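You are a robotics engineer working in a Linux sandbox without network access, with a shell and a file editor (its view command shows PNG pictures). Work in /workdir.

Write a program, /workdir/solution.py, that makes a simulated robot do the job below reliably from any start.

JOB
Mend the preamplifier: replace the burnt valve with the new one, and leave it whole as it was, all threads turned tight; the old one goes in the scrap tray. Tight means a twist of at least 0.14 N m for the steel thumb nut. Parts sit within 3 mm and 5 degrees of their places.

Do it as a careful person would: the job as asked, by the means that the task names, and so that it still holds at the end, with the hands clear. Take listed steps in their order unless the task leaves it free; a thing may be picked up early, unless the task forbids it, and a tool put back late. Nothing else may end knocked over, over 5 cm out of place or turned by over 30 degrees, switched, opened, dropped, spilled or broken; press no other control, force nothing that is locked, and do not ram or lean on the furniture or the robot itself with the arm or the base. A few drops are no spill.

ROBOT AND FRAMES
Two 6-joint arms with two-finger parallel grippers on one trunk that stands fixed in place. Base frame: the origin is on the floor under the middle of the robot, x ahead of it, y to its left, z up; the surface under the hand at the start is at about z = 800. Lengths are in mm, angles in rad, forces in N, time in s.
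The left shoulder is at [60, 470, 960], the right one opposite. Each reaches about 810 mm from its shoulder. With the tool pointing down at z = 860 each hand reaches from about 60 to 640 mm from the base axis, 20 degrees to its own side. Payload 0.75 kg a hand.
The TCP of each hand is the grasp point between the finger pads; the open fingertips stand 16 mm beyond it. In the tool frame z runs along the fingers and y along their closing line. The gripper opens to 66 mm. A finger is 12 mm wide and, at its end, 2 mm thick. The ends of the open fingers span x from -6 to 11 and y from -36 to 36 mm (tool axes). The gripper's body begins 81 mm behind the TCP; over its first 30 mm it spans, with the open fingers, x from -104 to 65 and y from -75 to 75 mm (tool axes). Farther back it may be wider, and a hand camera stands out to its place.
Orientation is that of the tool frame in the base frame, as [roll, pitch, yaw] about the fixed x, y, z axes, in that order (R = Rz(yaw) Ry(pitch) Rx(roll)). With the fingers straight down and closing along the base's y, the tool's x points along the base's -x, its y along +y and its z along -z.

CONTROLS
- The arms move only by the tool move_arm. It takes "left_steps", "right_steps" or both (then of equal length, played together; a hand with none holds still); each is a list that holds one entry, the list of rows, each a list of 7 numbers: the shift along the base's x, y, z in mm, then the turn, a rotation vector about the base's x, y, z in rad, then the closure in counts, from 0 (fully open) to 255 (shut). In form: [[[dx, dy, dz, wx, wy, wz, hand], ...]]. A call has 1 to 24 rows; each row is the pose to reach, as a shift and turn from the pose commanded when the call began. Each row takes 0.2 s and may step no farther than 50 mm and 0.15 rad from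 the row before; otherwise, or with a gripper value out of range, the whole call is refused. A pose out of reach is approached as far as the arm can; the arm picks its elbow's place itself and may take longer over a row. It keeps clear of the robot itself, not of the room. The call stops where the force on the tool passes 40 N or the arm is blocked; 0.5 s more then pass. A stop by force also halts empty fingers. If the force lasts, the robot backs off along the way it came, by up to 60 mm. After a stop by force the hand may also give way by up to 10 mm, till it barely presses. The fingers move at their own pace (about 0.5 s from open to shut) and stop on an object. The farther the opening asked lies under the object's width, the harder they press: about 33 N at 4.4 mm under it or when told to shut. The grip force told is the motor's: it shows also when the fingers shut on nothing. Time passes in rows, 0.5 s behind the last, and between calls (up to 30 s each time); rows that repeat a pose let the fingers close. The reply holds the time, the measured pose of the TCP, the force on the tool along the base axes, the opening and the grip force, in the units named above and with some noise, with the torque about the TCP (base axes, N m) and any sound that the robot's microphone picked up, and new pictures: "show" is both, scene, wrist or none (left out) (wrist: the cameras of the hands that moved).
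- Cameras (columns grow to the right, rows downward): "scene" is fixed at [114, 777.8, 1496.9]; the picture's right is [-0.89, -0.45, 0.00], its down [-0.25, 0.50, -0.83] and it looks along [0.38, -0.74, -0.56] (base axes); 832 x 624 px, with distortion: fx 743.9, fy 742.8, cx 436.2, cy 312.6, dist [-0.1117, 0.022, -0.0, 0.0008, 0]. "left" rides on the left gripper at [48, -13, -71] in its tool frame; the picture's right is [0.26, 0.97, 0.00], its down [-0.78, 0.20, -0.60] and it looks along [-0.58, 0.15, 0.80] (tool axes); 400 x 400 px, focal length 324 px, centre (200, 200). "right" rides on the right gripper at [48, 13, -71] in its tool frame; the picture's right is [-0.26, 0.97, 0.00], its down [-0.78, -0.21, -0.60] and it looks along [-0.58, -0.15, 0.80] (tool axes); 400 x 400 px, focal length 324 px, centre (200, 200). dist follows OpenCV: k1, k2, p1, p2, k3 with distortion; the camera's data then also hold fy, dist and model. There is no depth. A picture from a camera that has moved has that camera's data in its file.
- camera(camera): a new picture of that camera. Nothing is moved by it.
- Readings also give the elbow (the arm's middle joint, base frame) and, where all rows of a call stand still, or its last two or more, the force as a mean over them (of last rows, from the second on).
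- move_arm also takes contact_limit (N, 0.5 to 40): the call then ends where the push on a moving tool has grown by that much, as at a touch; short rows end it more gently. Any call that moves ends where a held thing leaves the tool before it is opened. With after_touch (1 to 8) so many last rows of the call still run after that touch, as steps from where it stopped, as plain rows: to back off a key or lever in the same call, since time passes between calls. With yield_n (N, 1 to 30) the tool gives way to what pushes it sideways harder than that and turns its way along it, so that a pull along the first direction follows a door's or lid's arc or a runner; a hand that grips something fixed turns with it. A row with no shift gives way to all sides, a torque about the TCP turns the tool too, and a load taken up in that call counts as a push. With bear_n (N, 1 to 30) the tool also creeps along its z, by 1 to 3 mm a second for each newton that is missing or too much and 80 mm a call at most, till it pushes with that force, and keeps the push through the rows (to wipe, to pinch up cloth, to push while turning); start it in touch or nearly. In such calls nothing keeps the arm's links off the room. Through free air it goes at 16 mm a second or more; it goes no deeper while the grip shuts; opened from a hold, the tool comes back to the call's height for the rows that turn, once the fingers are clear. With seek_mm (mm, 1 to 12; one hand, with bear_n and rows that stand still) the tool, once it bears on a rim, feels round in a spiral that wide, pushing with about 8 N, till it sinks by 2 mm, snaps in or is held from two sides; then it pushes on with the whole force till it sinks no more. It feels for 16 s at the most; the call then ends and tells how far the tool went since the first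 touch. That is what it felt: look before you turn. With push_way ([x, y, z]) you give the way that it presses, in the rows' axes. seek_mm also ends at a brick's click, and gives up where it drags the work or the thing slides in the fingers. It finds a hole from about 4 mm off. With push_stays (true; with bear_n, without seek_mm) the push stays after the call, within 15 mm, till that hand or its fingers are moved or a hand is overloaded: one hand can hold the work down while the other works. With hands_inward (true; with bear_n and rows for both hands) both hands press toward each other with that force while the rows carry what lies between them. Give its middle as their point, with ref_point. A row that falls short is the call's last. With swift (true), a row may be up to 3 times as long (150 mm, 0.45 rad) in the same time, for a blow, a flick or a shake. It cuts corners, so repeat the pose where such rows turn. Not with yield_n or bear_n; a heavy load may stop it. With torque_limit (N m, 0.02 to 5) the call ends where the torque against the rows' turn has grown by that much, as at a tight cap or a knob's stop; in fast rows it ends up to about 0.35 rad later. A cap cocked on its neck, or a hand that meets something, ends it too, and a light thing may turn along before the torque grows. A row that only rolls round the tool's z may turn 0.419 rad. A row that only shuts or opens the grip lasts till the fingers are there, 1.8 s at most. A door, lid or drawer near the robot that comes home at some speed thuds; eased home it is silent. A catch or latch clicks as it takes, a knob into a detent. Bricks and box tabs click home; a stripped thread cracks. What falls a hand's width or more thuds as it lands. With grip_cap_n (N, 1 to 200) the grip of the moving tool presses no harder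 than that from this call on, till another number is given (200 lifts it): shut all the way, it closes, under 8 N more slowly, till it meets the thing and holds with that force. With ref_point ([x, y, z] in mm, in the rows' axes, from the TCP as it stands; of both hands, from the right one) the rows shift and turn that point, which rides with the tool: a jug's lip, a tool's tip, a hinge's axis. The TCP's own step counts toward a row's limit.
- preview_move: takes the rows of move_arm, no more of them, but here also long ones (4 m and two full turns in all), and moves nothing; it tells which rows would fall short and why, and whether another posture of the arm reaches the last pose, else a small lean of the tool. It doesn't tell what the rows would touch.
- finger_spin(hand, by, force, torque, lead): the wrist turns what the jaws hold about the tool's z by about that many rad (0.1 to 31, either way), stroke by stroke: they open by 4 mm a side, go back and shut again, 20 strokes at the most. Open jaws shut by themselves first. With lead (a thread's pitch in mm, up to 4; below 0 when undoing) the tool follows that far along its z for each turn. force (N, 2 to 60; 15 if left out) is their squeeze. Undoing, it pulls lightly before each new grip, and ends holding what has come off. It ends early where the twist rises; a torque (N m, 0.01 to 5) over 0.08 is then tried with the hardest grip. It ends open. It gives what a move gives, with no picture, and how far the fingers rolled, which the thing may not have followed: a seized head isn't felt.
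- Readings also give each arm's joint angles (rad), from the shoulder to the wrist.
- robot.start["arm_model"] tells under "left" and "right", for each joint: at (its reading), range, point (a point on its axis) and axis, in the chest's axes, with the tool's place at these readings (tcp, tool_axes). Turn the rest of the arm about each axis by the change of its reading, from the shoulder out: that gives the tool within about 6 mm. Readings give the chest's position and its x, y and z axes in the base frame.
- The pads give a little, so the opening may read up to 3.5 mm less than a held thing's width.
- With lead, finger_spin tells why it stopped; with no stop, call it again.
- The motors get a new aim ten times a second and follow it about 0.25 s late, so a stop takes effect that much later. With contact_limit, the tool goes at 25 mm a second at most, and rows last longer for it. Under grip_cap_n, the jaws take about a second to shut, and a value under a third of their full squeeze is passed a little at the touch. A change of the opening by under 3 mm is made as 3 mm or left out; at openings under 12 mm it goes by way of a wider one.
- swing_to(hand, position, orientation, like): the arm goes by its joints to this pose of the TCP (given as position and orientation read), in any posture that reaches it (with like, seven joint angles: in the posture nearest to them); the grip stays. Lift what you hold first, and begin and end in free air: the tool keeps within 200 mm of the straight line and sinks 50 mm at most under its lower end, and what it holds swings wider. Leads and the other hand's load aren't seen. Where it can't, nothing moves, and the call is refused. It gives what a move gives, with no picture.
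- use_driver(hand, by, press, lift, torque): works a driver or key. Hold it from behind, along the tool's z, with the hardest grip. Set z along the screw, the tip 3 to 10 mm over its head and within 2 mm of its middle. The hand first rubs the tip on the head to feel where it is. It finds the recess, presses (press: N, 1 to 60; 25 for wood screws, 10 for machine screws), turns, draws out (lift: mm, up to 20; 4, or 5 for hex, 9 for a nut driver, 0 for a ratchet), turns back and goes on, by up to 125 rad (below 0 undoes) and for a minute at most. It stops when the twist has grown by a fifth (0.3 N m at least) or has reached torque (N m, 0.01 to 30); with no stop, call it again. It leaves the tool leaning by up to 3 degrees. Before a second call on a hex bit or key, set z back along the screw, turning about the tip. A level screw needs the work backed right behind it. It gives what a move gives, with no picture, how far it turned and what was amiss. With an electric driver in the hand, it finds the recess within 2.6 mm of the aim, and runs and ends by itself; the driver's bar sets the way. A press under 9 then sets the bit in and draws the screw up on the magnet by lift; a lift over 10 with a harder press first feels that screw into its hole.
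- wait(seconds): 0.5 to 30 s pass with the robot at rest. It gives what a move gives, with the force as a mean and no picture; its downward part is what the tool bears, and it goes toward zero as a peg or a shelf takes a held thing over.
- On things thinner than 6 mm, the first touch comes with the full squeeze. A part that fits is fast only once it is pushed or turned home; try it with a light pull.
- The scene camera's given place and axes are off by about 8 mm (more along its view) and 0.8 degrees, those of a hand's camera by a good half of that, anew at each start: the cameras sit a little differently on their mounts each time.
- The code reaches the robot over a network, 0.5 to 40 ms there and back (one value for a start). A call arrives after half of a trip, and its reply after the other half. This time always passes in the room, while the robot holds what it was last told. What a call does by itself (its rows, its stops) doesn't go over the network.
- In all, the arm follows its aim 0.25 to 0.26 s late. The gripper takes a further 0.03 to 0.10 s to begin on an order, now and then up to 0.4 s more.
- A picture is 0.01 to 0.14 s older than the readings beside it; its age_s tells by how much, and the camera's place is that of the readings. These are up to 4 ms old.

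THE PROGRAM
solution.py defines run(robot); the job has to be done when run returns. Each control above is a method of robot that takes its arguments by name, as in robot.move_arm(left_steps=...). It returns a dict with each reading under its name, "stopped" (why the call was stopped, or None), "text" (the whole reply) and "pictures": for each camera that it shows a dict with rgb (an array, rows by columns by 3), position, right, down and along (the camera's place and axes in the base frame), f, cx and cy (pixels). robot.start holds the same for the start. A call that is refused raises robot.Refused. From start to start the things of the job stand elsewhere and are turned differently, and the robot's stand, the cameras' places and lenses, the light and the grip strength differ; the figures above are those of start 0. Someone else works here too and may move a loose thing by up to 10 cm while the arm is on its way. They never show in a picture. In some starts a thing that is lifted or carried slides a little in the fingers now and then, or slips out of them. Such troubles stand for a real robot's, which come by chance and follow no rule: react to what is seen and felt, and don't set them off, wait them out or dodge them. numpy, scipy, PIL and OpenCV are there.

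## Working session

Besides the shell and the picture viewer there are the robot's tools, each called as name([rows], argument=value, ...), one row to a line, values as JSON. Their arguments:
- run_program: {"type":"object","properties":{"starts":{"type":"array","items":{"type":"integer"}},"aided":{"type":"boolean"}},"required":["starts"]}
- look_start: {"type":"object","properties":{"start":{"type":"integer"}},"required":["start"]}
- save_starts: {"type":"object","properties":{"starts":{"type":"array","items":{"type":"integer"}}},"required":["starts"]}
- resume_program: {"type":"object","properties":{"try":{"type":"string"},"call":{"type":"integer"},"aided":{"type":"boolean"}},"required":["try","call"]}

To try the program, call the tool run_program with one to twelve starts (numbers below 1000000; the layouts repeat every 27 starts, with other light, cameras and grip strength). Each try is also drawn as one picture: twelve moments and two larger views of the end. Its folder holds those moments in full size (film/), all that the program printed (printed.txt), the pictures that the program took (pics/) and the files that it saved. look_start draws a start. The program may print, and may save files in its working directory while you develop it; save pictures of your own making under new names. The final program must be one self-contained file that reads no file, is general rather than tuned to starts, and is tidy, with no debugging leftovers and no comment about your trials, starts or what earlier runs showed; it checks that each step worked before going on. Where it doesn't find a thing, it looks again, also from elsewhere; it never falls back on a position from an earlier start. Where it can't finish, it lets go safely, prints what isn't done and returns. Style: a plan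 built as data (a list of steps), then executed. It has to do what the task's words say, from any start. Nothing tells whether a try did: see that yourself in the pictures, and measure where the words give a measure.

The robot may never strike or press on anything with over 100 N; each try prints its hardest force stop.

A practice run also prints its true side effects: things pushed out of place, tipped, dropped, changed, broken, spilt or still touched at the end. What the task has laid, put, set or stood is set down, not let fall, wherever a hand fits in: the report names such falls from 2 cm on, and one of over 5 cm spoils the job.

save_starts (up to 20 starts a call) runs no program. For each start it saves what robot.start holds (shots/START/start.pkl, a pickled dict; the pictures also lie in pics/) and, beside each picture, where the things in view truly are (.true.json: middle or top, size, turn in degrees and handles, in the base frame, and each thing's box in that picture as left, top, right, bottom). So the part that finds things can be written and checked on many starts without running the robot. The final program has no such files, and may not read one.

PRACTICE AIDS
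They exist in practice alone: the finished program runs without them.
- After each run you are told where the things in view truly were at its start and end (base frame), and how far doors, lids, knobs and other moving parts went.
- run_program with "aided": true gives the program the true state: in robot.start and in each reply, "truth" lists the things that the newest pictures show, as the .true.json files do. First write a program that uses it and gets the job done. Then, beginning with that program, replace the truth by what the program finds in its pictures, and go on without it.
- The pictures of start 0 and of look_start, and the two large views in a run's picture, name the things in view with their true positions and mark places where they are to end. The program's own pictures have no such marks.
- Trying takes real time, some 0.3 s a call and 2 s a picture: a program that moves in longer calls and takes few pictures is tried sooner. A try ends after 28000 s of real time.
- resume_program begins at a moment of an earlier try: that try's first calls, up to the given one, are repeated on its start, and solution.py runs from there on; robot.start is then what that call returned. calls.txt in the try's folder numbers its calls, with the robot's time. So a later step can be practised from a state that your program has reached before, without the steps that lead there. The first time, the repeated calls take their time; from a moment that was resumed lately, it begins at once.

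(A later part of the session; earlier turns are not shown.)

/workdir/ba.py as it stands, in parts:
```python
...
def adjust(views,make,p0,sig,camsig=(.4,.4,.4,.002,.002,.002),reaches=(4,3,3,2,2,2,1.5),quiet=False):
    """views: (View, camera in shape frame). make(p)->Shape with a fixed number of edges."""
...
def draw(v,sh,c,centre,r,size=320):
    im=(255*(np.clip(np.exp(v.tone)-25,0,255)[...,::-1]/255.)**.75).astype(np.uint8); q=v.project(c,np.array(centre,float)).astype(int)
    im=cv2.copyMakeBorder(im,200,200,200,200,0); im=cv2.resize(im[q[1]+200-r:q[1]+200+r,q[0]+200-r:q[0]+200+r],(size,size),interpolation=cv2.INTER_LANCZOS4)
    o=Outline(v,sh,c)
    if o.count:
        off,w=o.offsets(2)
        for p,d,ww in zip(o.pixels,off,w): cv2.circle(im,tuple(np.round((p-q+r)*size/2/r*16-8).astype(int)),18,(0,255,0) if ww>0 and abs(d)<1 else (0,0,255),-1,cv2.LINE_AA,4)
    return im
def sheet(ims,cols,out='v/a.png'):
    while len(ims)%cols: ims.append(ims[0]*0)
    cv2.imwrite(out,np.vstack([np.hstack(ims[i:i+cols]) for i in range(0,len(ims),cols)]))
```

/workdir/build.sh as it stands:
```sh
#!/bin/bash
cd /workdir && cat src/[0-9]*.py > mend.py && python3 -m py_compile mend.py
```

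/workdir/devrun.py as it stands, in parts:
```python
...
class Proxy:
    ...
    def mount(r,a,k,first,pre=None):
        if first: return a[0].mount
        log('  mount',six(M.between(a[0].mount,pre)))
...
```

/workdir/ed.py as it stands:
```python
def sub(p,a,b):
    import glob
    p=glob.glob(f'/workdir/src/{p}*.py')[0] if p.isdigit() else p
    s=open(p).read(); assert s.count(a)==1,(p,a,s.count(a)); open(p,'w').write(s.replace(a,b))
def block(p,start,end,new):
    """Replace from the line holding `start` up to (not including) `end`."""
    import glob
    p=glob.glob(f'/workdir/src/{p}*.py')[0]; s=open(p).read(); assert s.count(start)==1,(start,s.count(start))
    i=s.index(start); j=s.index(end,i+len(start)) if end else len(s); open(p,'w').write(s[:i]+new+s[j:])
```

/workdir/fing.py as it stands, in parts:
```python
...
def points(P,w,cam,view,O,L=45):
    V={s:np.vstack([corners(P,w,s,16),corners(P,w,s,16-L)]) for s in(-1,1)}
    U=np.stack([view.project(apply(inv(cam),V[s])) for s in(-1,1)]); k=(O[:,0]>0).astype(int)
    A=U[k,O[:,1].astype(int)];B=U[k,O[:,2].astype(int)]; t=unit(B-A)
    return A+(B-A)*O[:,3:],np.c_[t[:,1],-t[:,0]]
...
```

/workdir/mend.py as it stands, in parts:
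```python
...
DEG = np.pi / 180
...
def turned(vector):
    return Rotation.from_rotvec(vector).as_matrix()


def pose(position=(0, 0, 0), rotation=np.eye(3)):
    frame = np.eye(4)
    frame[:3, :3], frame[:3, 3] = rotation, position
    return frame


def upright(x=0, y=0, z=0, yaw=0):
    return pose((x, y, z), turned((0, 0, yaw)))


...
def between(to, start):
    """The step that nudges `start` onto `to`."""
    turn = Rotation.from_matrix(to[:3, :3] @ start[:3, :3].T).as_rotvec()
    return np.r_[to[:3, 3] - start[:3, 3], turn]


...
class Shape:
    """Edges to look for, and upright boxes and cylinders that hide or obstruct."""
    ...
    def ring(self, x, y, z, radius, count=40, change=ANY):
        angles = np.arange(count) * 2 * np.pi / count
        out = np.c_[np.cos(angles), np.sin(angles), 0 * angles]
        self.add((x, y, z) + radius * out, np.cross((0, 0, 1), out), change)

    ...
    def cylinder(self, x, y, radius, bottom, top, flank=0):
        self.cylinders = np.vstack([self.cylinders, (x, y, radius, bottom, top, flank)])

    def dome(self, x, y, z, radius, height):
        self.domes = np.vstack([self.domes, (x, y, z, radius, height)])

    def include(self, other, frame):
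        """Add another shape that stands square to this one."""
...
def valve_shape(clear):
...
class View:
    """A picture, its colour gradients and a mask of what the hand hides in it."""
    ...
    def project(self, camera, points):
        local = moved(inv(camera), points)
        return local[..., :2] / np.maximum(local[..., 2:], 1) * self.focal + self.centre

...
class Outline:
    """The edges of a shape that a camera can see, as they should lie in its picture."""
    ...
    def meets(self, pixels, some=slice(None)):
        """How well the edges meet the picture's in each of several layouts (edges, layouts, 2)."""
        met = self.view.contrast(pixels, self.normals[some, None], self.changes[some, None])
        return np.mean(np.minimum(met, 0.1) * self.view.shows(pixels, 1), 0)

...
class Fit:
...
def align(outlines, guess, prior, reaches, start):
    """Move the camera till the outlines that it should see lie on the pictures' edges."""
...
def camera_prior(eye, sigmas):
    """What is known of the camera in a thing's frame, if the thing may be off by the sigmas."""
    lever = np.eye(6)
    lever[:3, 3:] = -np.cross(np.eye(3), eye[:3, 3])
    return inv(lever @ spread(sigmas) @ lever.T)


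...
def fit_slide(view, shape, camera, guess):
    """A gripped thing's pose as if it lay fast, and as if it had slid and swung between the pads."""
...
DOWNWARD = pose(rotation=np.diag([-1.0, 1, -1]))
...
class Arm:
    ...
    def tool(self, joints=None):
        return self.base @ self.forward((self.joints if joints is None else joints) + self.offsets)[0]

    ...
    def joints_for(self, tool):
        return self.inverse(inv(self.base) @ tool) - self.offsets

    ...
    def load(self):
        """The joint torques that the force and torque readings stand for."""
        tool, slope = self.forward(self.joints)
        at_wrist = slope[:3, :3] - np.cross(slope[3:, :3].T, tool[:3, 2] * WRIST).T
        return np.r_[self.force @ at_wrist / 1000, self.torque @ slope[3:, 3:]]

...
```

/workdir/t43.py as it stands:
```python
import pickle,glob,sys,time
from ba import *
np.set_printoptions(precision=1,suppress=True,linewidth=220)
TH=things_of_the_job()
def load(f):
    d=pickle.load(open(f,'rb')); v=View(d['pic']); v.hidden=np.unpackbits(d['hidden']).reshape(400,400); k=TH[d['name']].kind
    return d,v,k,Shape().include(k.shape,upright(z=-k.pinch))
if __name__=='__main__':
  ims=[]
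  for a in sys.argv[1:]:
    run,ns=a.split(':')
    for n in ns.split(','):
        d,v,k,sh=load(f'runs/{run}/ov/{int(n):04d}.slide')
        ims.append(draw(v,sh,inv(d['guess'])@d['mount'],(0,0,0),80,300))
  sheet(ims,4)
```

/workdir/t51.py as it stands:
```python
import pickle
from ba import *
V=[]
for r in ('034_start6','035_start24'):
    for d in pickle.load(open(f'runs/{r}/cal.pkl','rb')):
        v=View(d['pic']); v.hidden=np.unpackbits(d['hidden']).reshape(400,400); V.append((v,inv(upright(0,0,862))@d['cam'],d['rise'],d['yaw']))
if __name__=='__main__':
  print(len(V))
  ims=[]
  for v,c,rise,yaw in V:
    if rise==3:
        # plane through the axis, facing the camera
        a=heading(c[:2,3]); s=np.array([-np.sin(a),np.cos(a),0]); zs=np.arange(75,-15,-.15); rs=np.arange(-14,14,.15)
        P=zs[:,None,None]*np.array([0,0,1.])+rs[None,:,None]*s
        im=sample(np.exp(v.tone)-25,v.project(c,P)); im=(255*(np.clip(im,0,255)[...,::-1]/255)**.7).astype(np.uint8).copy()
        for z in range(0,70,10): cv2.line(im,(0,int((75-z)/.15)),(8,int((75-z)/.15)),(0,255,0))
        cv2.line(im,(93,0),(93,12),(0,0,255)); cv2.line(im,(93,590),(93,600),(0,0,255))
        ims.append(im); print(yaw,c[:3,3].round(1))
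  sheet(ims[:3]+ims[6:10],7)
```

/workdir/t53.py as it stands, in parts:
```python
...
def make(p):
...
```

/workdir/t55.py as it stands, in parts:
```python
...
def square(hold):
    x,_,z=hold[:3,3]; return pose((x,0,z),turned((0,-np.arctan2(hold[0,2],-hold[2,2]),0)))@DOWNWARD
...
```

View /workdir/v/a.png

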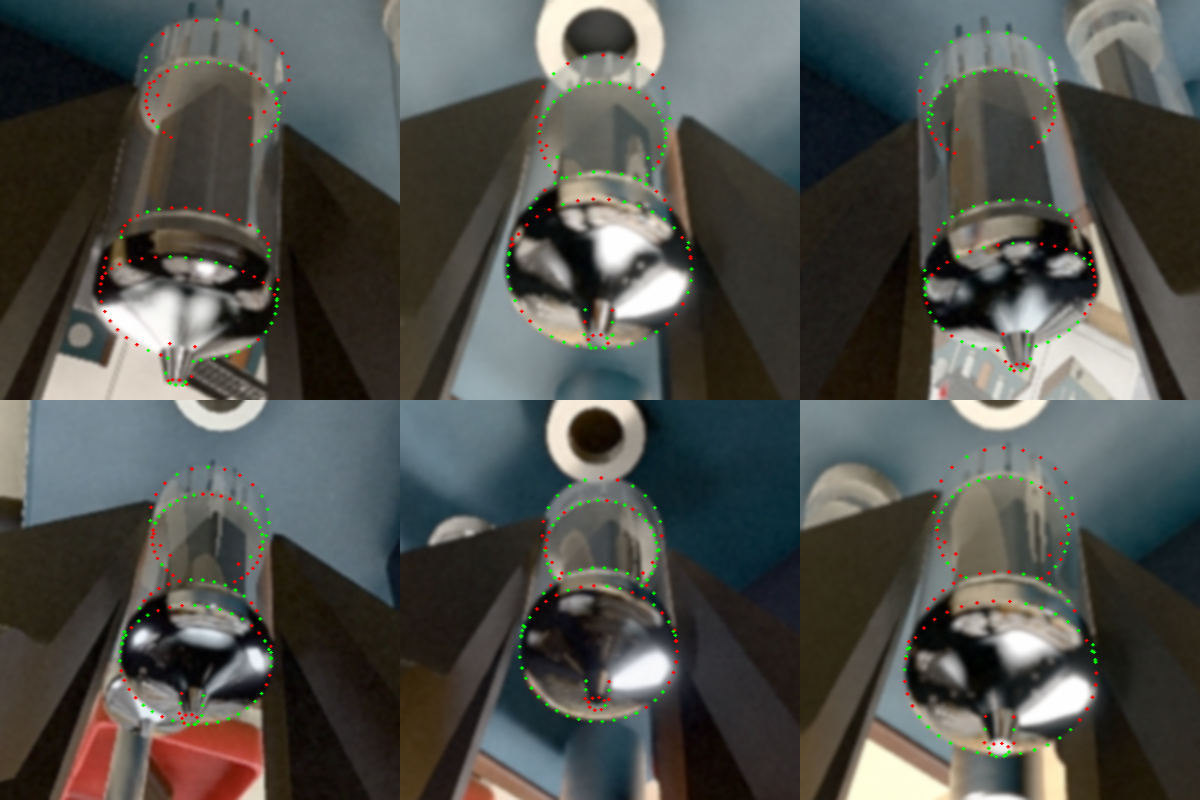

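```bash
cd /workdir; cat > t56.py <<'E'
from t53 import *
from t55 import square
import time,sys
np.set_printoptions(precision=1,suppress=True,linewidth=200)
H=[h for h in H if not h[2].startswith('029')]
for f in ['031_start13/ov/0341','031_start13/ov/0390','032_start19/ov/0289','030_start19/ov/0410']:
    d=pickle.load(open(f'runs/{f}.slide','rb')); v=View(d['pic']); H.append((v,d,f))
TIP=16.5
def wide(v,sh,mount,guess,top=8):
    eye=inv(guess)@mount; o=Outline(v,sh,eye)
    G=np.array(list(product(np.arange(-3,3.1,.4),(0,),np.arange(-4,4.1,.5),np.arange(-5,5.1,1.)*DEG,np.arange(-7,7.1,1.)*DEG)))
    R=Rotation.from_rotvec(np.c_[G[:,3:],0*G[:,0]]).as_matrix(); sc=[]
    for i in range(0,len(G),20000):
        P=np.einsum('kij,nj->nki',R[i:i+20000],o.points)+G[i:i+20000,:3]; sc.append(o.meets(v.project(eye,P)))
    sc=np.concatenate(sc); fits=[]
    for i in np.argsort(-sc)[:top]:
        fits.append(align(lambda at:[Outline(v,sh,at)],eye,camera_prior(eye,(3,.2,4,3*DEG,5*DEG,.1*DEG)),(2,2,1.5),inv(pose(G[i,:3],R[i]))@eye))
    f=max(fits,key=Fit.merit); return Fit(mount@inv(f.frame),None,f.support,f.count)
def go(p,mk=make):
    sh=Shape().include(mk(p),upright(z=-TIP)); views=[]
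    for v,d,f in H:
        v.hidden[:]=0; g=square(d['guess'])@upright(z=TIP-24); b=wide(v,sh,d['mount'],g); T=d['truth'] if isinstance(d['truth'],list) else d['truth']['things']
        w=d['tool']@b.frame
        print(f,between(inv(square(d['guess']))@d['guess'],np.eye(4))[[1,3]]*[1,57],f'{b.support:.2f} {between(inv(g)@b.frame,np.eye(4))*[1,1,1,57,57,57]}','tilt',round(np.degrees(np.arccos(w[2,2])),1),'true',[t['tilt'] for t in T if t['name']=='new valve'])
        views.append((v,upright(z=TIP)@inv(b.frame)@d['mount']))
    return views
if __name__=='__main__':
    views=go(p0)
    p,cams=adjust(views,make,p0,{'*':.7,'zp':.1,'R':.05},camsig=(.5,.5,.5,.005,.005,.005),reaches=(2,2,2,1.5,1.5))
    sheet([draw(views[i][0],make(p),cams[i],(0,0,30),100,400) for i in (0,1,3,6,8,13)],3)
E
python3 t56.py
```

```text
030_start13/ov/0341 [-1.3 -0. ] 0.49 [ 0.3  0.  -2.3  0.9 -1.6  0. ] tilt 1.8 true [4]
030_start13/ov/0471 [-1.3 -0. ] 0.49 [ 0.5  0.  -1.6 -0.2 -1.6 -0. ] tilt 1.6 true [2]
030_start13/ov/0473 [-1.3 -0. ] 0.54 [ 0.3 -0.  -2.6 -0.1 -1.4 -0. ] tilt 1.8 true [3]
030_start19/ov/0287 [-0.1  0.2] 0.60 [ 0.6  0.  -1.2 -0.4 -0.7 -0. ] tilt 1.2 true [1]
030_start19/ov/0289 [-0.   0.2] 0.60 [ 0.5  0.  -1.5  1.4 -0.4  0. ] tilt 1.4 true [0]
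030_start19/ov/0408 [0.  0.2] 0.56 [ 0.2  0.  -0.9 -0.2  4.2  0. ] tilt 4.4 true [5]
030_start24/ov/0294 [-0.5  0. ] 0.49 [-0.5  0.   0.9 -0.5 -0.1 -0. ] tilt 0.6 true [0]
030_start24/ov/0296 [-0.5  0. ] 0.47 [-0.2  0.   0.4 -0.5  0.5  0. ] tilt 1.0 true [0]
030_start6/ov/0301 [-0.3 -0.3] 0.55 [-0.3 -0.  -0.7  0.6  1.7  0. ] tilt 1.1 true [3]
030_start6/ov/0303 [-0.3 -0.3] 0.57 [-0.4 -0.  -0.6  0.   1.9  0. ] tilt 2.0 true [1]
031_start13/ov/0339 [-1.6 -0.2] 0.37 [ 1.9  0.   1.2  2.4 -3.5  0. ] tilt 4.2 true [1]
031_start13/ov/0360 [-1.6 -0.2] 0.48 [ 0.1  0.  -0.9 -0.7  2.8  0. ] tilt 2.5 true [1]
032_start19/ov/0287 [ 0.3 -0.1] 0.60 [ 0.8  0.  -1.3 -0.   0.  -0. ] tilt 0.4 true [0]
032_start19/ov/0323 [ 0.1 -0. ] 0.44 [-0.6  0.   0.7 -0.5  5.8 -0. ] tilt 5.5 true [7]
031_start13/ov/0341 [-1.6 -0.2] 0.50 [ 0.7  0.  -2.   0.8  0.8  0. ] tilt 1.5 true [1]
031_start13/ov/0390 [-1.6 -0.2] 0.59 [-0.1 -0.   0.3 -0.   6.4 -0. ] tilt 5.9 true [5]
032_start19/ov/0289 [ 0.1 -0.1] 0.59 [ 0.5  0.  -1.6  1.4 -0.1  0. ] tilt 1.5 true [0]
030_start19/ov/0410 [-0.   0.2] 0.60 [ 0.5 -0.  -1.6 -0.3  0.9 -0. ] tilt 1.1 true [1]
{'zf': (8.85, 0.22), 'rf': (10.27, 0.05), 'z3': (15.35, 0.17), 'r3': (9.06, 0.03), 'z2': (36.42, 0.16), 'r2': (8.72, 0.08), 'R': (10.1, 0.02), 'z1': (39.6, 0.7), 'z0': (43.24, 0.12), 'H': (6.21, 0.14), 'zp': (52.98, 0.09), 'rt': (1.02, 0.06)}
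support [0.5 0.6 0.6 0.6 0.6 0.6 0.5 0.5 0.6 0.6 0.3 0.5 0.7 0.5 0.5 0.6 0.7 0.6]
```

View /workdir/v/a.png

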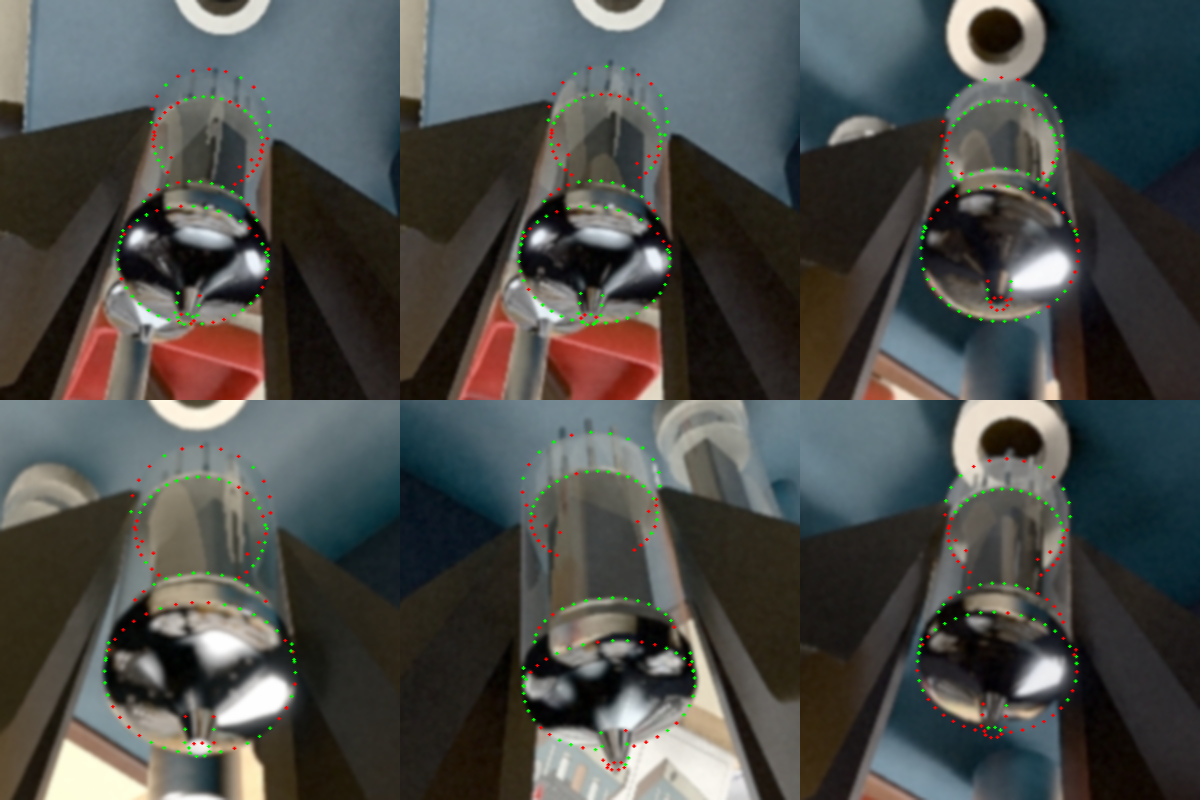

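```bash
cd /workdir; python3 - <<'E'
from ed import *
block('20','def valve_shape(clear):','def holder_shape','''def valve_shape(clear):
    shape = Shape()
    shape.ring(0, 0, 8.9, 10.25, 24)                # foot of the glass
    shape.dome(0, 0, 43.2, 10.1, 6.2)
    shape.cylinder(0, 0, 1.4, 48, 53, 3)            # pip
    shape.ring(0, 0, 53, 1, 8)
    if clear:
        shape.cylinder(0, 0, 10.1, 39.6, 43.2, 3)   # silvered cap
        shape.cylinder(0, 0, 5, 15, 40)             # electrodes between two mica discs
        shape.cylinder(0, 0, 8, 15, 15.5)
        shape.ring(0, 0, 15.35, 9.06, 40)
        shape.ring(0, 0, 36.4, 8.72, 36)
    else:
        shape.cylinder(0, 0, 10.15, 8.9, 43.2, 14)
    return shape


''')
block('30','def fit_slide(','def blue_patches','''def fit_slide(view, shape, camera, guess):
    """A gripped thing's pose, which may have slid and swung between the pads since the guess."""
    eye = inv(guess) @ camera
    outline = Outline(view, shape, eye)
    if outline.count < 15:
        return Fit(guess)
    grid = np.array(list(product(np.arange(-4, 4.1, 0.4), np.arange(-9, 5.1, 0.5), np.arange(-10, 10.1, 1.25) * DEG)))
    shifts, swings = np.insert(grid[:, :2], 1, 0, axis=1), turned(grid[:, 2:] * (0, 1, 0))
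    some = slice(None, None, max(1, outline.count // 100))
    met = outline.meets(view.project(eye, np.einsum("kij,nj->nki", swings, outline.points[some]) + shifts), some)
    oddness = norm(grid / (3, 4, 4 * DEG), axis=1)
    prior = camera_prior(eye, (2, 0.25, 3, 0.4 * DEG, 3 * DEG, 0.3 * DEG))
    fits = []
    for index in [oddness.argmin(), *np.argsort(0.06 * met.max() * oddness - met)[:6]]:
        start = inv(pose(shifts[index], swings[index])) @ eye
        fit = align(lambda at: [Outline(view, shape, at)], eye, prior, (3, 2, 2, 1.5), start)
        fits.append((fit.support - 0.05 * oddness[index], fit))
    fit = max(fits, key=lambda scored: scored[0])[1]
    return Fit(camera @ inv(fit.frame), None, fit.support, fit.count)


''')
E
./build.sh; cat > t57.py <<'E'
from t43 import *
from t55 import square
for f in sorted(glob.glob('runs/03[0-9]*/ov/*.slide')):
    if any(x in f for x in ('031','032')) and f[-7] not in '19': continue
    d,v,k,sh=load(f); v.hidden[:]=0; g=square(d['guess']) ; t0=time.time()
    b=fit_slide(v,sh,d['mount'],g); T=d['truth'] if isinstance(d['truth'],list) else d['truth']['things']
    key={'left nut':'steel thumb nut','right nut':'steel thumb nut','guard':'valve guard','can':'screening can'}.get(d['name'],d['name'])
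    mid=upright(z={14:7,17:8,60:30,53:26.5}[k.height]-k.pinch); w=d['tool']@b.frame@mid
    t=[t for t in T if t['name']==key and 'centre' in t]; t=min(t,key=lambda t:abs(t['centre'][2]-w[2,3])) if t else None
    e=between(inv(g)@b.frame,np.eye(4))*[1,1,1,57,57,57]
    print(f[5:16],f[-10:-6],d['name'][:5].ljust(5),f'{b.support:.2f} {b.count:3d} x{e[0]:5.1f} y{e[1]:5.1f} z{e[2]:5.1f} sw{e[4]:5.1f}','| tilt',round(np.degrees(np.arccos(w[2,2]))),t and t['tilt'],'zerr',t and round(t['centre'][2]-w[2,3],1),round(time.time()-t0,1))
E
python3 t57.py
```

```text
030_start13 0092 left  0.80  84 x  0.6 y -0.1 z  1.5 sw -0.4 | tilt 1 0 zerr -0.9 0.3
030_start13 0210 right 0.84  85 x  0.5 y -0.0 z  1.1 sw -0.5 | tilt 1 1 zerr -0.6 0.2
030_start13 0231 guard 0.91 211 x -1.0 y  0.0 z -0.4 sw -0.1 | tilt 0 0 zerr -0.0 0.3
030_start13 0256 can   0.80 111 x -1.1 y -0.0 z -0.1 sw  1.5 | tilt 1 2 zerr -0.5 0.3
030_start13 0284 burnt 0.56  94 x -0.4 y -0.0 z -0.5 sw  0.3 | tilt 0 3 zerr 1.0 0.2
030_start13 0341 new v 0.47 125 x  0.3 y -0.0 z -2.2 sw -0.2 | tilt 0 4 zerr 1.1 0.3
030_start13 0343 new v 0.45 124 x  0.3 y -0.0 z -1.9 sw -0.6 | tilt 1 4 zerr 0.3 0.3
030_start13 0471 new v 0.49 124 x  0.0 y  0.0 z -1.3 sw -1.6 | tilt 2 2 zerr 2.0 0.4
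030_start13 0473 new v 0.57 126 x -0.1 y -0.0 z -2.4 sw -1.4 | tilt 2 3 zerr 1.3 0.3
030_start13 0578 can   0.73 111 x  0.0 y -0.0 z  0.6 sw -0.4 | tilt 1 0 zerr 0.1 0.3
030_start13 0580 can   0.75 111 x -0.2 y  0.0 z  0.6 sw -0.3 | tilt 1 0 zerr -0.1 0.3
030_start13 0676 guard 0.90 211 x -1.3 y -0.1 z -0.4 sw -0.2 | tilt 0 0 zerr 2.8 0.3
030_start13 0678 guard 0.92 211 x -0.0 y -0.1 z  0.0 sw  0.0 | tilt 1 1 zerr 2.5 0.3
030_start13 0693 guard 0.91 212 x  0.2 y -0.1 z  0.2 sw  3.4 | tilt 3 4 zerr 3.3 0.3
030_start13 0695 guard 0.95 211 x -0.4 y  0.0 z  0.7 sw  0.3 | tilt 0 0 zerr 2.4 0.4
030_start19 0088 left  0.66  84 x -0.8 y  0.0 z -0.2 sw  0.1 | tilt 0 0 zerr 0.8 0.2
030_start19 0165 right 0.44  85 x -1.4 y -0.0 z -1.0 sw -0.3 | tilt 1 1 zerr 2.0 0.2
030_start19 0187 guard 0.71 215 x  1.5 y -0.0 z  0.1 sw -0.1 | tilt 0 0 zerr 0.1 0.3
030_start19 0209 can   0.74 111 x  0.8 y -0.0 z  1.0 sw  0.2 | tilt 0 1 zerr -1.2 0.3
030_start19 0240 burnt 0.38  95 x  0.4 y  0.1 z  1.5 sw -0.1 | tilt 0 5 zerr -0.7 0.2
030_start19 0287 new v 0.61 118 x  0.1 y  0.0 z -0.8 sw -0.6 | tilt 1 1 zerr -1.9 0.3
030_start19 0289 new v 0.54 120 x  0.1 y  0.0 z -0.3 sw  0.2 | tilt 0 0 zerr -3.0 0.4
030_start19 0408 new v 0.54 125 x  0.2 y -0.0 z  0.1 sw  3.3 | tilt 4 5 zerr -2.2 0.3
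030_start19 0410 new v 0.55 125 x  0.1 y  0.0 z -0.6 sw  0.2 | tilt 0 1 zerr -2.5 0.3
030_start19 0537 new v 0.40 125 x -0.2 y  0.0 z  0.1 sw  0.7 | tilt 1 8 zerr -2.3 0.3
030_start24 0103 left  0.69  84 x  0.5 y -0.0 z  1.6 sw -0.6 | tilt 1 1 zerr -2.2 0.2
030_start24 0171 right 0.49  84 x  1.2 y  0.1 z  3.3 sw  0.3 | tilt 0 2 zerr -0.2 0.2
030_start24 0192 guard 0.89 208 x -1.7 y  0.1 z -2.2 sw -0.3 | tilt 1 1 zerr -0.4 0.3
030_start24 0217 can   0.66 110 x -0.7 y  0.0 z -0.1 sw  3.0 | tilt 3 4 zerr -1.4 0.3
030_start24 0245 burnt 0.54  95 x -0.7 y  0.0 z  0.0 sw  1.2 | tilt 1 3 zerr -0.5 0.3
030_start24 0294 new v 0.48 121 x -0.7 y  0.0 z  1.2 sw -0.2 | tilt 0 0 zerr 0.1 0.3
030_start24 0296 new v 0.47 122 x -0.3 y  0.1 z  0.4 sw  0.3 | tilt 1 0 zerr 0.5 0.3
030_start6/ 0097 left  0.82  84 x -0.5 y -0.1 z  0.9 sw -0.5 | tilt 1 0 zerr -0.6 0.2
030_start6/ 0185 right 0.47  84 x -0.3 y  0.0 z  0.3 sw -0.6 | tilt 0 2 zerr 2.5 0.2
030_start6/ 0208 guard 0.90 214 x  0.9 y  0.0 z -0.5 sw -0.4 | tilt 1 0 zerr 0.6 0.3
030_start6/ 0227 can   0.69 111 x  0.9 y  0.1 z -0.2 sw  0.0 | tilt 0 0 zerr 0.4 0.3
030_start6/ 0254 burnt 0.59  94 x  0.2 y  0.0 z  0.9 sw  1.2 | tilt 1 3 zerr -0.9 0.3
030_start6/ 0301 new v 0.56 127 x -0.5 y -0.0 z -0.1 sw  1.1 | tilt 1 3 zerr 1.5 0.3
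030_start6/ 0303 new v 0.60 127 x -0.3 y -0.0 z -0.3 sw  1.5 | tilt 2 1 zerr 1.6 0.3
030_start6/ 0334 can   0.71 111 x  0.8 y  0.0 z  0.7 sw -0.1 | tilt 0 1 zerr -0.9 0.3
030_start6/ 0336 can   0.66 111 x  0.2 y  0.0 z -0.1 sw  0.4 | tilt 0 1 zerr -0.6 0.3
030_start6/ 0362 guard 0.97 213 x -0.0 y  0.1 z  0.2 sw  0.0 | tilt 0 0 zerr 0.7 0.3
030_start6/ 0364 guard 0.92 213 x  0.1 y -0.0 z -0.1 sw -0.0 | tilt 0 0 zerr 2.0 0.4
031_start13 0339 new v 0.42 125 x  0.3 y -0.0 z -1.3 sw  0.0 | tilt 0 1 zerr 0.4 0.3
031_start13 0341 new v 0.41 125 x  0.0 y -0.0 z -1.0 sw  0.2 | tilt 0 1 zerr 0.0 0.3
031_start13 0351 new v 0.52 125 x  0.0 y -0.0 z -0.6 sw  0.8 | tilt 1 1 zerr 0.1 0.3
031_start13 0381 new v 0.44 125 x -0.3 y -0.0 z  0.2 sw  0.9 | tilt 1 9 zerr 0.8 0.3
032_start19 0289 new v 0.57 119 x  0.1 y  0.0 z -0.8 sw -0.3 | tilt 0 0 zerr -2.3 0.3
032_start19 0341 new v 0.25 120 x -0.8 y  0.0 z -1.5 sw -0.8 | tilt 2 31 zerr -0.2 0.3
032_start19 0351 new v 0.16 125 x  0.1 y -0.0 z  0.2 sw  0.3 | tilt 0 39 zerr -1.6 0.3
032_start19 0359 new v 0.21 125 x  0.9 y -0.0 z  1.3 sw  0.4 | tilt 0 47 zerr -2.5 0.3
036_start0/ 0460 left  0.28  84 x  0.1 y  0.0 z  0.0 sw  0.3 | tilt 1 0 zerr -0.9 0.2
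036_start0/ 0462 left  0.23  84 x  0.1 y  0.0 z -0.1 sw  0.2 | tilt 1 1 zerr -1.4 0.2
036_start0/ 0565 right 0.49  85 x  0.6 y -0.0 z -0.7 sw -0.3 | tilt 2 2 zerr -0.1 0.2
036_start0/ 0567 right 0.50  85 x  0.5 y -0.0 z -0.5 sw -0.1 | tilt 1 1 zerr 1.0 0.2
```

```bash
cd /workdir; cat > t58.py <<'E'
import pickle,sys,glob
from mend import *
np.set_printoptions(precision=1,suppress=True,linewidth=220)
for run in sys.argv[1:]:
  print(run)
  for i in range(1,10):
    try: n,_,job=pickle.load(open(f'runs/{run}/state_{i}.pkl','rb'))
    except FileNotFoundError: break
    a=job.left
    if i==1: a0=a; qs=[a.joints_for(upright(*p,yaw*DEG)@DOWNWARD) for p,yaw in (((0,0,910),-60),((0,90,960),-40),((-100,250,830),15))]
    print(i,n,'off',a.offsets/DEG,'base',between(a.base,a0.base)*[1,1,1,57,57,57],'mount',between(a.mount,a0.mount)*[1,1,1,57,57,57],*[between(a.tool(q)@a.mount,a0.tool(q)@a0.mount)[:3] for q in qs])
E
python3 t58.py 030_start13 030_start19 030_start6; grep sight runs/030_start19/trace.txt | tail -32 | head -24 | cut -c1-120
```

```text
030_start13
1 29 off [ 0.  -0.1  0.2 -0.5 -1.2 -3.1] base [0. 0. 0. 0. 0. 0.] mount [0. 0. 0. 0. 0. 0.] [0. 0. 0.] [0. 0. 0.] [0. 0. 0.]
2 100 off [-0.1 -0.1  0.1 -0.8 -1.  -3.2] base [-0.2  1.8  0.1 -0.1  0.  -0.5] mount [-0.   0.1 -0.   0.   0.   0. ] [3.1 1.5 0.2] [3.5 1.7 0. ] [ 4.   2.  -0.4]
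3 217 off [ 0.  -0.1  0.1 -0.7 -1.  -3.1] base [ 7.5 -3.7 -3.3  0.1 -0.   0.6] mount [ 0.1  0.1  0.   0.1 -0.  -0. ] [ 5.2 -0.4 -1.7] [ 4.3 -0.5 -1.6] [ 3.4 -1.5 -1.8]
4 238 off [-0.1 -0.1 -0.  -0.8 -0.9 -3. ] base [ 6.7 -3.2 -3.8  0.1 -0.1  0.5] mount [ 0.1  0.1  0.   0.1 -0.  -0. ] [ 4.7  0.7 -1.3] [ 3.6  0.5 -1.2] [ 2.8 -0.7 -1.6]
5 262 off [-0.1 -0.2 -0.  -0.7 -0.9 -2.9] base [ 5.7 -2.2 -3.3  0.1 -0.   0.4] mount [ 0.1  0.1 -0.   0.1 -0.  -0. ] [ 4.2  0.9 -0.3] [ 3.2  0.7 -0.3] [ 3.  -0.3 -0.9]
6 318 off [-0.1 -0.2 -0.  -0.7 -0.9 -2.9] base [ 5.3 -1.8 -3.   0.1 -0.   0.4] mount [ 0.1  0.1 -0.   0.1 -0.  -0. ] [ 4.2  1.  -0.4] [ 3.4  0.9 -0.4] [ 3.2 -0.  -0.9]
7 562 off [-0.2 -0.2  0.  -0.6 -0.9 -3.1] base [ 7.1 -2.  -4.5  0.1 -0.1  0.4] mount [ 0.1  0.1 -0.   0.1  0.  -0. ] [ 5.   1.6 -1.4] [ 3.8  1.4 -1.3] [ 3.2  0.2 -1.8]
8 660 off [-0.2 -0.3  0.1 -0.6 -0.9 -3.1] base [ 7.1  0.2 -4.5  0.1 -0.1  0.2] mount [ 0.1  0.1 -0.   0.1  0.  -0. ] [ 4.8  1.6 -0.4] [ 3.9  1.4 -0.4] [ 3.8  0.6 -1.1]
9 703 off [-0.2 -0.1  0.1 -0.5 -0.8 -3.1] base [ 6.7 -2.4 -3.6  0.1 -0.1  0.3] mount [ 0.1  0.1 -0.   0.1  0.  -0. ] [ 4.8  0.2 -1.2] [ 4.  -0.  -1.2] [ 3.7 -1.  -1.5]
030_start19
1 29 off [ 1.7  0.5 -0.8 -3.8  1.4 -0.7] base [0. 0. 0. 0. 0. 0.] mount [0. 0. 0. 0. 0. 0.] [0. 0. 0.] [0. 0. 0.] [0. 0. 0.]
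2 94 off [ 1.8  0.2 -0.4 -3.8  1.3 -0.7] base [ 1.1 -2.6 -1.4  0.1 -0.   0.2] mount [-0.1 -0.  -0.  -0.   0.  -0. ] [-0.8 -2.3 -0. ] [-1.1 -2.5 -0.3] [-1.4 -2.8 -0.7]
3 172 off [ 1.7 -0.1 -0.2 -3.7  1.3 -0.9] base [  5.7 -10.   -1.9   0.1   0.    1. ] mount [-0.  0. -0. -0.  0. -0.] [ 0.8 -4.2  0.6] [-1.1 -4.6  0.1] [-3.4 -7.  -0.5]
4 193 off [ 1.7 -0.  -0.3 -4.1  1.3 -0.9] base [  3.2 -10.9  -1.2   0.    0.2   1.1] mount [-0.  0.  0. -0.  0. -0.] [ 1.5 -3.  -0.4] [-0.5 -3.2 -1. ] [-3.7 -5.7 -1.3]
5 215 off [ 1.8 -0.  -0.4 -4.1  1.1 -1.1] base [  2.5 -11.2  -0.4   0.    0.2   1.1] mount [-0.  0.  0.  0.  0. -0.] [ 2.4 -3.2  0.3] [ 0.6 -3.2 -0.3] [-2.6 -5.6 -0.7]
6 268 off [ 1.8 -0.  -0.4 -4.1  1.1 -1. ] base [  2.5 -12.6  -0.5   0.    0.2   1.3] mount [-0.  0.  0.  0. -0. -0.] [ 1.6 -3.5  0.3] [-0.5 -3.6 -0.3] [-3.9 -6.3 -0.8]
030_start6
1 28 off [-0.9 -0.2 -0.3  2.5 -1.8 -1.5] base [0. 0. 0. 0. 0. 0.] mount [0. 0. 0. 0. 0. 0.] [0. 0. 0.] [0. 0. 0.] [0. 0. 0.]
2 104 off [-0.9 -0.3 -0.2  2.4 -1.9 -1.6] base [ 1.8  0.4  0.2 -0.1  0.  -0.5] mount [-0.  0. -0.  0.  0. -0.] [ 3.5 -1.5  0.2] [ 4.2 -1.2  0. ] [ 5.  -0.4 -0.2]
3 192 off [-0.9 -0.3 -0.2  2.4 -1.9 -1.6] base [ 1.8  0.4  0.2 -0.1  0.  -0.5] mount [-0.  0. -0.  0.  0. -0.] [ 3.5 -1.5  0.2] [ 4.2 -1.2  0. ] [ 5.  -0.4 -0.2]
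4 214 off [-0.7 -0.2  0.   2.4 -2.1 -2.2] base [-0.3  4.   2.1 -0.1  0.2 -0.9] mount [-0.   0.1 -0.   0.   0.  -0. ] [ 3.9 -0.8 -0.5] [ 5.2 -0.4 -0.6] [5.4 1.9 0. ]
5 233 off [-0.7 -0.3  0.1  2.4 -2.2 -2.3] base [-1.3  4.   2.3 -0.1  0.2 -0.9] mount [-0.   0.1 -0.   0.   0.  -0. ] [ 4.2 -0.3 -0.6] [ 5.4  0.3 -0.8] [ 5.2  2.5 -0.1]
6 286 off [-0.7 -0.4  0.2  2.4 -2.2 -2.3] base [-1.   3.6  2.4 -0.1  0.3 -0.9] mount [-0.   0.1 -0.   0.   0.  -0. ] [ 4.7 -0.5  0. ] [ 5.8  0.1 -0.2] [5.7 2.2 0.2]
7 319 off [-0.7 -0.4  0.2  2.4 -2.2 -2.3] base [-1.   3.6  2.4 -0.1  0.3 -0.9] mount [-0.   0.1 -0.   0.   0.  -0. ] [ 4.7 -0.5  0. ] [ 5.8  0.1 -0.2] [5.7 2.2 0.2]
8 348 off [-0.7 -0.6  0.4  2.4 -2.4 -2.3] base [-0.5  3.1  2.3 -0.   0.2 -0.8] mount [-0.1  0.1 -0.   0.   0.  -0. ] [ 4.2 -1.1  0.9] [ 5.1 -0.4  0.4] [4.7 1.7 0.7]
9 371 off [-0.7 -0.5  0.4  2.4 -2.4 -2.3] base [-0.5  2.8  2.8 -0.1  0.2 -0.8] mount [-0.   0.1 -0.   0.1  0.  -0. ] [ 4.5 -0.3 -0.1] [ 5.5  0.3 -0.5] [4.8 2.6 0.1]
  25    48   sight right 0.82 841 [-3.5 -3.3  2.8 -0.6  0.4  0.9] at [ -90.6 -124.2 1087.6]
  27    54   sight right 0.77 946 [-1.  -0.7 -0.4  0.1 -0.2 -0.1] at [ -36.3 -120.3 1032.8]
  29    59   sight right 0.69 174 [ 0.9 -0.1 -0.1 -0.1 -0.1 -0. ] at [ -52.1 -240.1 1059.9]
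  32    68   sight left 0.76 426 [-0.6 -0.9 -0.4  0.  -0.1  0.1] at [   1.    87.7 1012.4]
  34    69   sight left 0.7 274 [ 0.  -0.1 -0.3  0.   0.  -0. ] at [  2.4  88.7 979.2]
  44    86   sight left 0.69 364 [-0.6 -1.1  0.7 -0.  -0.1 -0. ] at [ -2.3  87.6 965.2]
  57   112   sight left 0.69 382 [ 0.5 -0.1  0.  -0.  -0.   0.2] at [ -0.2  89.5 965.2]
  68   137   sight left 0.69 404 [ 0.3 -0.1  0.1 -0.  -0.  -0. ] at [  1.   90.5 967.8]
  88   171   sight left 0.78 60 [-0.5  0.2 -0.3  0.   0.1  0. ] at [-100.2  190.4  850.5]
  94   177   sight left 0.63 117 [-0.3 -0.1 -0.1  0.   0.  -0.1] at [-97.8 189.1 857.8]
  97   183   sight left 0.69 291 [ 1.7  0.1  1.5 -0.2 -0.1 -0.2] at [   4.2  -88.8 1016.6]
  99   184   sight left 0.72 218 [ 0.3  0.   0.1 -0.  -0.   0. ] at [  2.6 -91.1 976.4]
 118   211   sight left 0.65 223 [-0.5 -1.  -0.5  0.1  0.1  0.2] at [  0.6 -91.5 964.2]
 132   239   sight left 0.64 233 [ 0.8 -0.1 -0.1  0.   0.1  0.4] at [  0.6 -89.3 965.7]
 147   268   sight left 0.62 231 [ 1.2 -0.4 -0.1  0.   0.1  0.4] at [ -0.9 -89.8 966. ]
 175   313   sight left 0.74 428 [ 1.6  0.6  0.1 -0.  -0.2  0. ] at [  0.6   0.3 999.7]
 177   314   sight left 0.78 403 [-0.  -0.1  0.1  0.  -0.  -0. ] at [ -1.1  -2.7 962.6]
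 193   336   sight left 0.74 112 [-2.1  1.2 -1.3  0.1  0.2  0. ] at [ 16.9 251.6 860.6]
 195   341   sight left 0.85 288 [ 1.1 -0.5  1.1 -0.2 -0.2 -0.2] at [  1.1  -1.7 978.4]
 197   343   sight left 0.84 208 [-0.1  0.  -0.1 -0.  -0.  -0. ] at [ -0.7  -2.3 941.1]
 218   374   sight left 0.75 282 [-0.6 -0.2  0.2 -0.  -0.   0.2] at [  1.2  -3.  971.6]
 220   376   sight left 0.63 202 [-0.1  0.  -0.1  0.   0.   0. ] at [  0.9  -1.7 935.6]
 251   419   sight right 0.63 322 [ 4.  -2.6  0.1 -0.   0.   0.9] at [ -96.3 -108.8  924. ]
 253   420   sight right 0.86 95 [-0.2  0.6  0.3  0.1 -0.  -0. ] at [-100.7 -104.1  890.4]
```

```bash
cd /workdir; awk '$1>=660 && $1<=703' runs/030_start13/trace.txt | cut -c1-150 | sed 's/  */ /g'; python3 -c "
import cv2,numpy as np,glob
fs=[f for f in sorted(glob.glob('runs/030_start13/ov/*_amp.jpg')) if 670<int(f[-12:-8])<680]; print(fs)
cv2.imwrite('v/a.png',cv2.resize(np.hstack([cv2.imread(f) for f in fs[-2:]]),None,fx=.7,fy=.7,interpolation=cv2.INTER_AREA))"
```

```text
 660 915 release can left pinch [ 0.7 1.3 941.8] yaw -60 tilt 1 [ 1.5 -1.9 -6.6] 44.0 
 660 915 STEP 8 put_on guard
 663 922 sight left 0.85 260 [-0.1 0.6 -1. -0. 0.2 0.1] at [ 20.2 242.9 888.8]
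 663 922 thing 0.89 200 [-1.7 -0. -0.1 -0. -0.1 0.1]
 665 923 sight left 0.91 118 [-0.1 -0.3 -0. 0. 0. -0. ] at [ 19.1 244.5 855.2]
 665 923 thing 0.93 208 [-0.1 0.2 -0.2 -0. -0.2 -0. ]
 667 926 trim [-0.9 -2.1 1.2 -0. -0.3 -0.3] -> [-0.9 0.4 -1.7 0.1 -0.2 0.1] 2 True
 671 930 trim [ 1.1 -0.7 3.7 -0.1 -0.3 -0. ] -> [-0.5 -0.2 0. 0. 0.3 0. ] 3 True
 672 931 take guard left pinch [ 19.7 249.1 826.1] yaw -90 tilt 0 [-5.7 0.5 -1.3] 66.0 [([508.0, 414.0, 823.0], -91.0, 0)]
 673 933 shut guard left pinch [ 19.7 249.1 826.1] yaw -90 tilt 0 [-2.1 0.1 0.2] 51.1 
 674 934 lift guard left pinch [ 18.9 248.8 849.6] yaw -90 tilt 1 [ 0.7 -0.3 -7.9] 51.1 
 676 940 slide 0.63 198 [-0.3 -0.1 -0.5 0.1 0.1 0. ] 0.93 197 [-1.2 -0.1 -0.5 0.1 -0.2 -0. ] [([484.0, 166.0, 991.0], -91.0, 0)] est [487.4 16
 678 942 slide 0.95 197 [-0. -0. -0. 0.1 -0. 0. ] 0.95 197 [-0. -0. -0. 0.1 -0. 0. ] [([486.0, 165.0, 966.0], -90.0, 1)] est [489.8 16
 679 944 hover guard left pinch [ 1.3 -2. 955. ] yaw -90 tilt 0 [-0.9 1. 2.4] 51.1 
 681 946 trim [ 1.1 -0.6 4.6 -0.2 0.2 0.1] -> [-0. 0.4 3.1 -0.1 0.2 0.1] 2 True
 682 948 land 5.1 [-0.8 1.5 9.6] [-13.5 9.9 -2.6]
 683 949 pull -9 [ -0.5 0.4 942.3] [ 4.4 -3.2 10.1] 51.1 lifting -8.2
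 683 949 enter guard left pinch [ -0.5 0.4 942.3] yaw -89 tilt 2 [ 4.4 -3.2 10.1] 51.1 
 684 950 pull -9 [ -0.1 0.4 942.4] [-3.4 2.1 12.6] 51.1 lifting -14.2
 685 951 pull -9 [ -0.1 0.4 942.4] [-1.9 2.4 12. ] 51.1 lifting -13.2
 686 952 pull -9 [ -0.2 0.3 942.4] [-1.5 1.2 12. ] 51.1 lifting -12.9
 687 953 pull -9 [ -0.3 0.3 942.4] [-5.6 4. 9.5] 51.1 lifting -12.2
 687 953 MISHAP the guard catches on the way down
 691 960 sight left 0.99 55 [-0.2 -1.9 0.1 -0.1 0. -0. ] at [ -25.1 80.9 1066.9]
 693 964 slide 0.28 195 [ 0.3 0.3 0. -0. 0.2 0.1] 0.96 196 [-0.6 0. 0.2 -0. 3.4 0. ] [([483.0, 165.0, 991.0], -91.0, 4)] est [485.9 16
 695 966 slide 0.94 196 [ 0. -0. 0. -0. 0. 0.] 0.94 196 [-0. -0. 0.1 -0. 0. 0. ] [([486.0, 164.0, 967.0], -90.0, 0)] est [489. 165.6 95
 696 969 hover guard left pinch [ 1.6 -0.2 958.3] yaw -90 tilt 3 [ 19.4 -13.9 2.2] 51.1 
 698 971 trim [ 1.6 1. 8.1 -0.1 -0.3 0.1] -> [ 0.3 -0.1 3.9 -0.1 -0.2 -0.2] 2 True
 699 972 land 5.9 [-0.2 0.1 9.6] [-2.1 1.9 1.9]
 700 973 pull -9 [ -0. -0.6 937. ] [-9.3 5.2 -0.6] 51.1 lifting -3.2
 700 973 enter guard left pinch [ -0. -0.6 937. ] yaw -90 tilt 3 [-9.3 5.2 -0.6] 51.1 
 700 973 settle guard left pinch [ -0. -0.6 937. ] yaw -90 tilt 3 [-9.3 5.2 -0.6] 51.1 
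 703 976 release guard left pinch [ -3.4 0.8 960. ] yaw -90 tilt 3 [ 2.2 -0.9 -6.4] 66.0 
 703 976 STEP 9 put_on left nut
[]Traceback (most recent call last):
  File "<string>", line 4, in <module>
    cv2.imwrite('v/a.png',cv2.resize(np.hstack([cv2.imread(f) for f in fs[-2:]]),None,fx=.7,fy=.7,interpolation=cv2.INTER_AREA))
                                     ~~~~~~~~~^^^^^^^^^^^^^^^^^^^^^^^^^^^^^^^^^^
    return _nx.concatenate(arrs, 1, dtype=dtype, casting=casting)
           ~~~~~~~~~~~~~~~^^^^^^^^^^^^^^^^^^^^^^^^^^^^^^^^^^^^^^^
ValueError: need at least one array to concatenate
```

View /workdir/v/a.png

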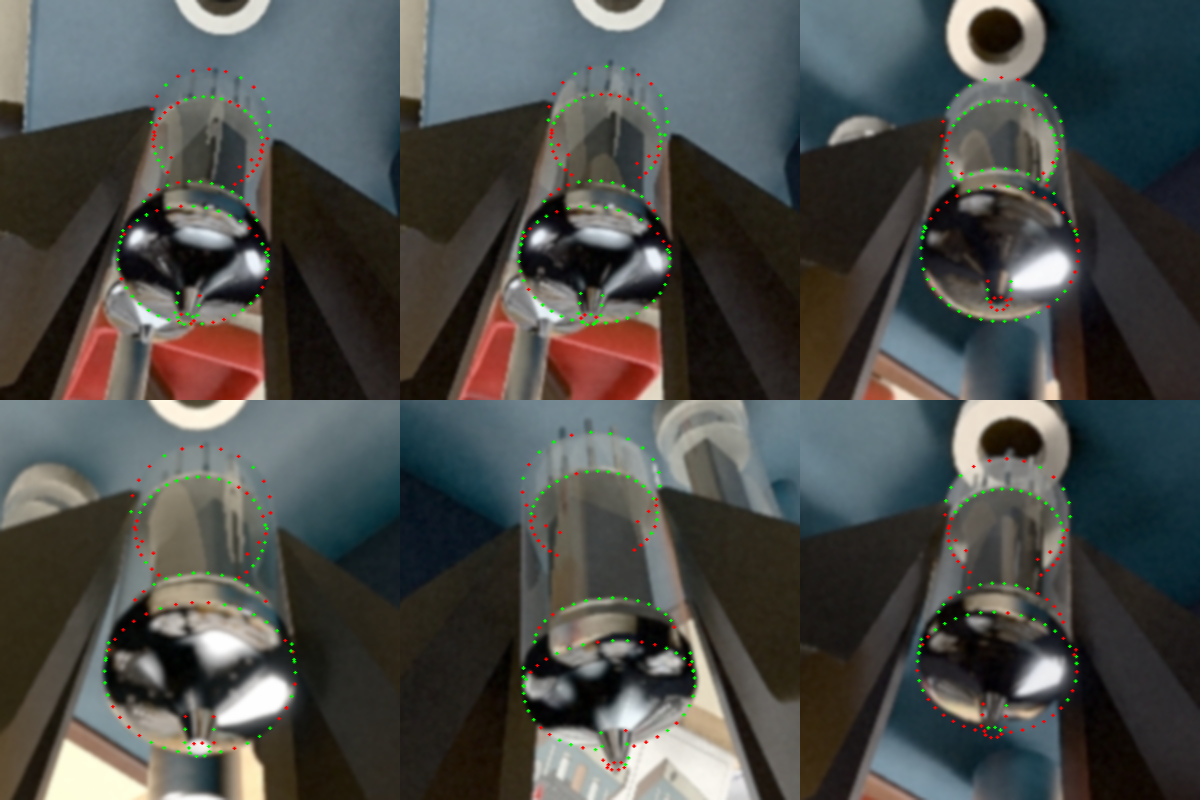

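```bash
cd /workdir; python3 -c "
import cv2,numpy as np,glob
fs=['runs/030_start13/ov/0676_slide.jpg','runs/030_start6/ov/0364_slide.jpg','runs/036_start0/ov/0462_slide.jpg']
cv2.imwrite('v/a.png',cv2.resize(np.hstack([cv2.imread(f) for f in fs]),None,fx=.55,fy=.55,interpolation=cv2.INTER_AREA))"
```

```text
(no output)
```

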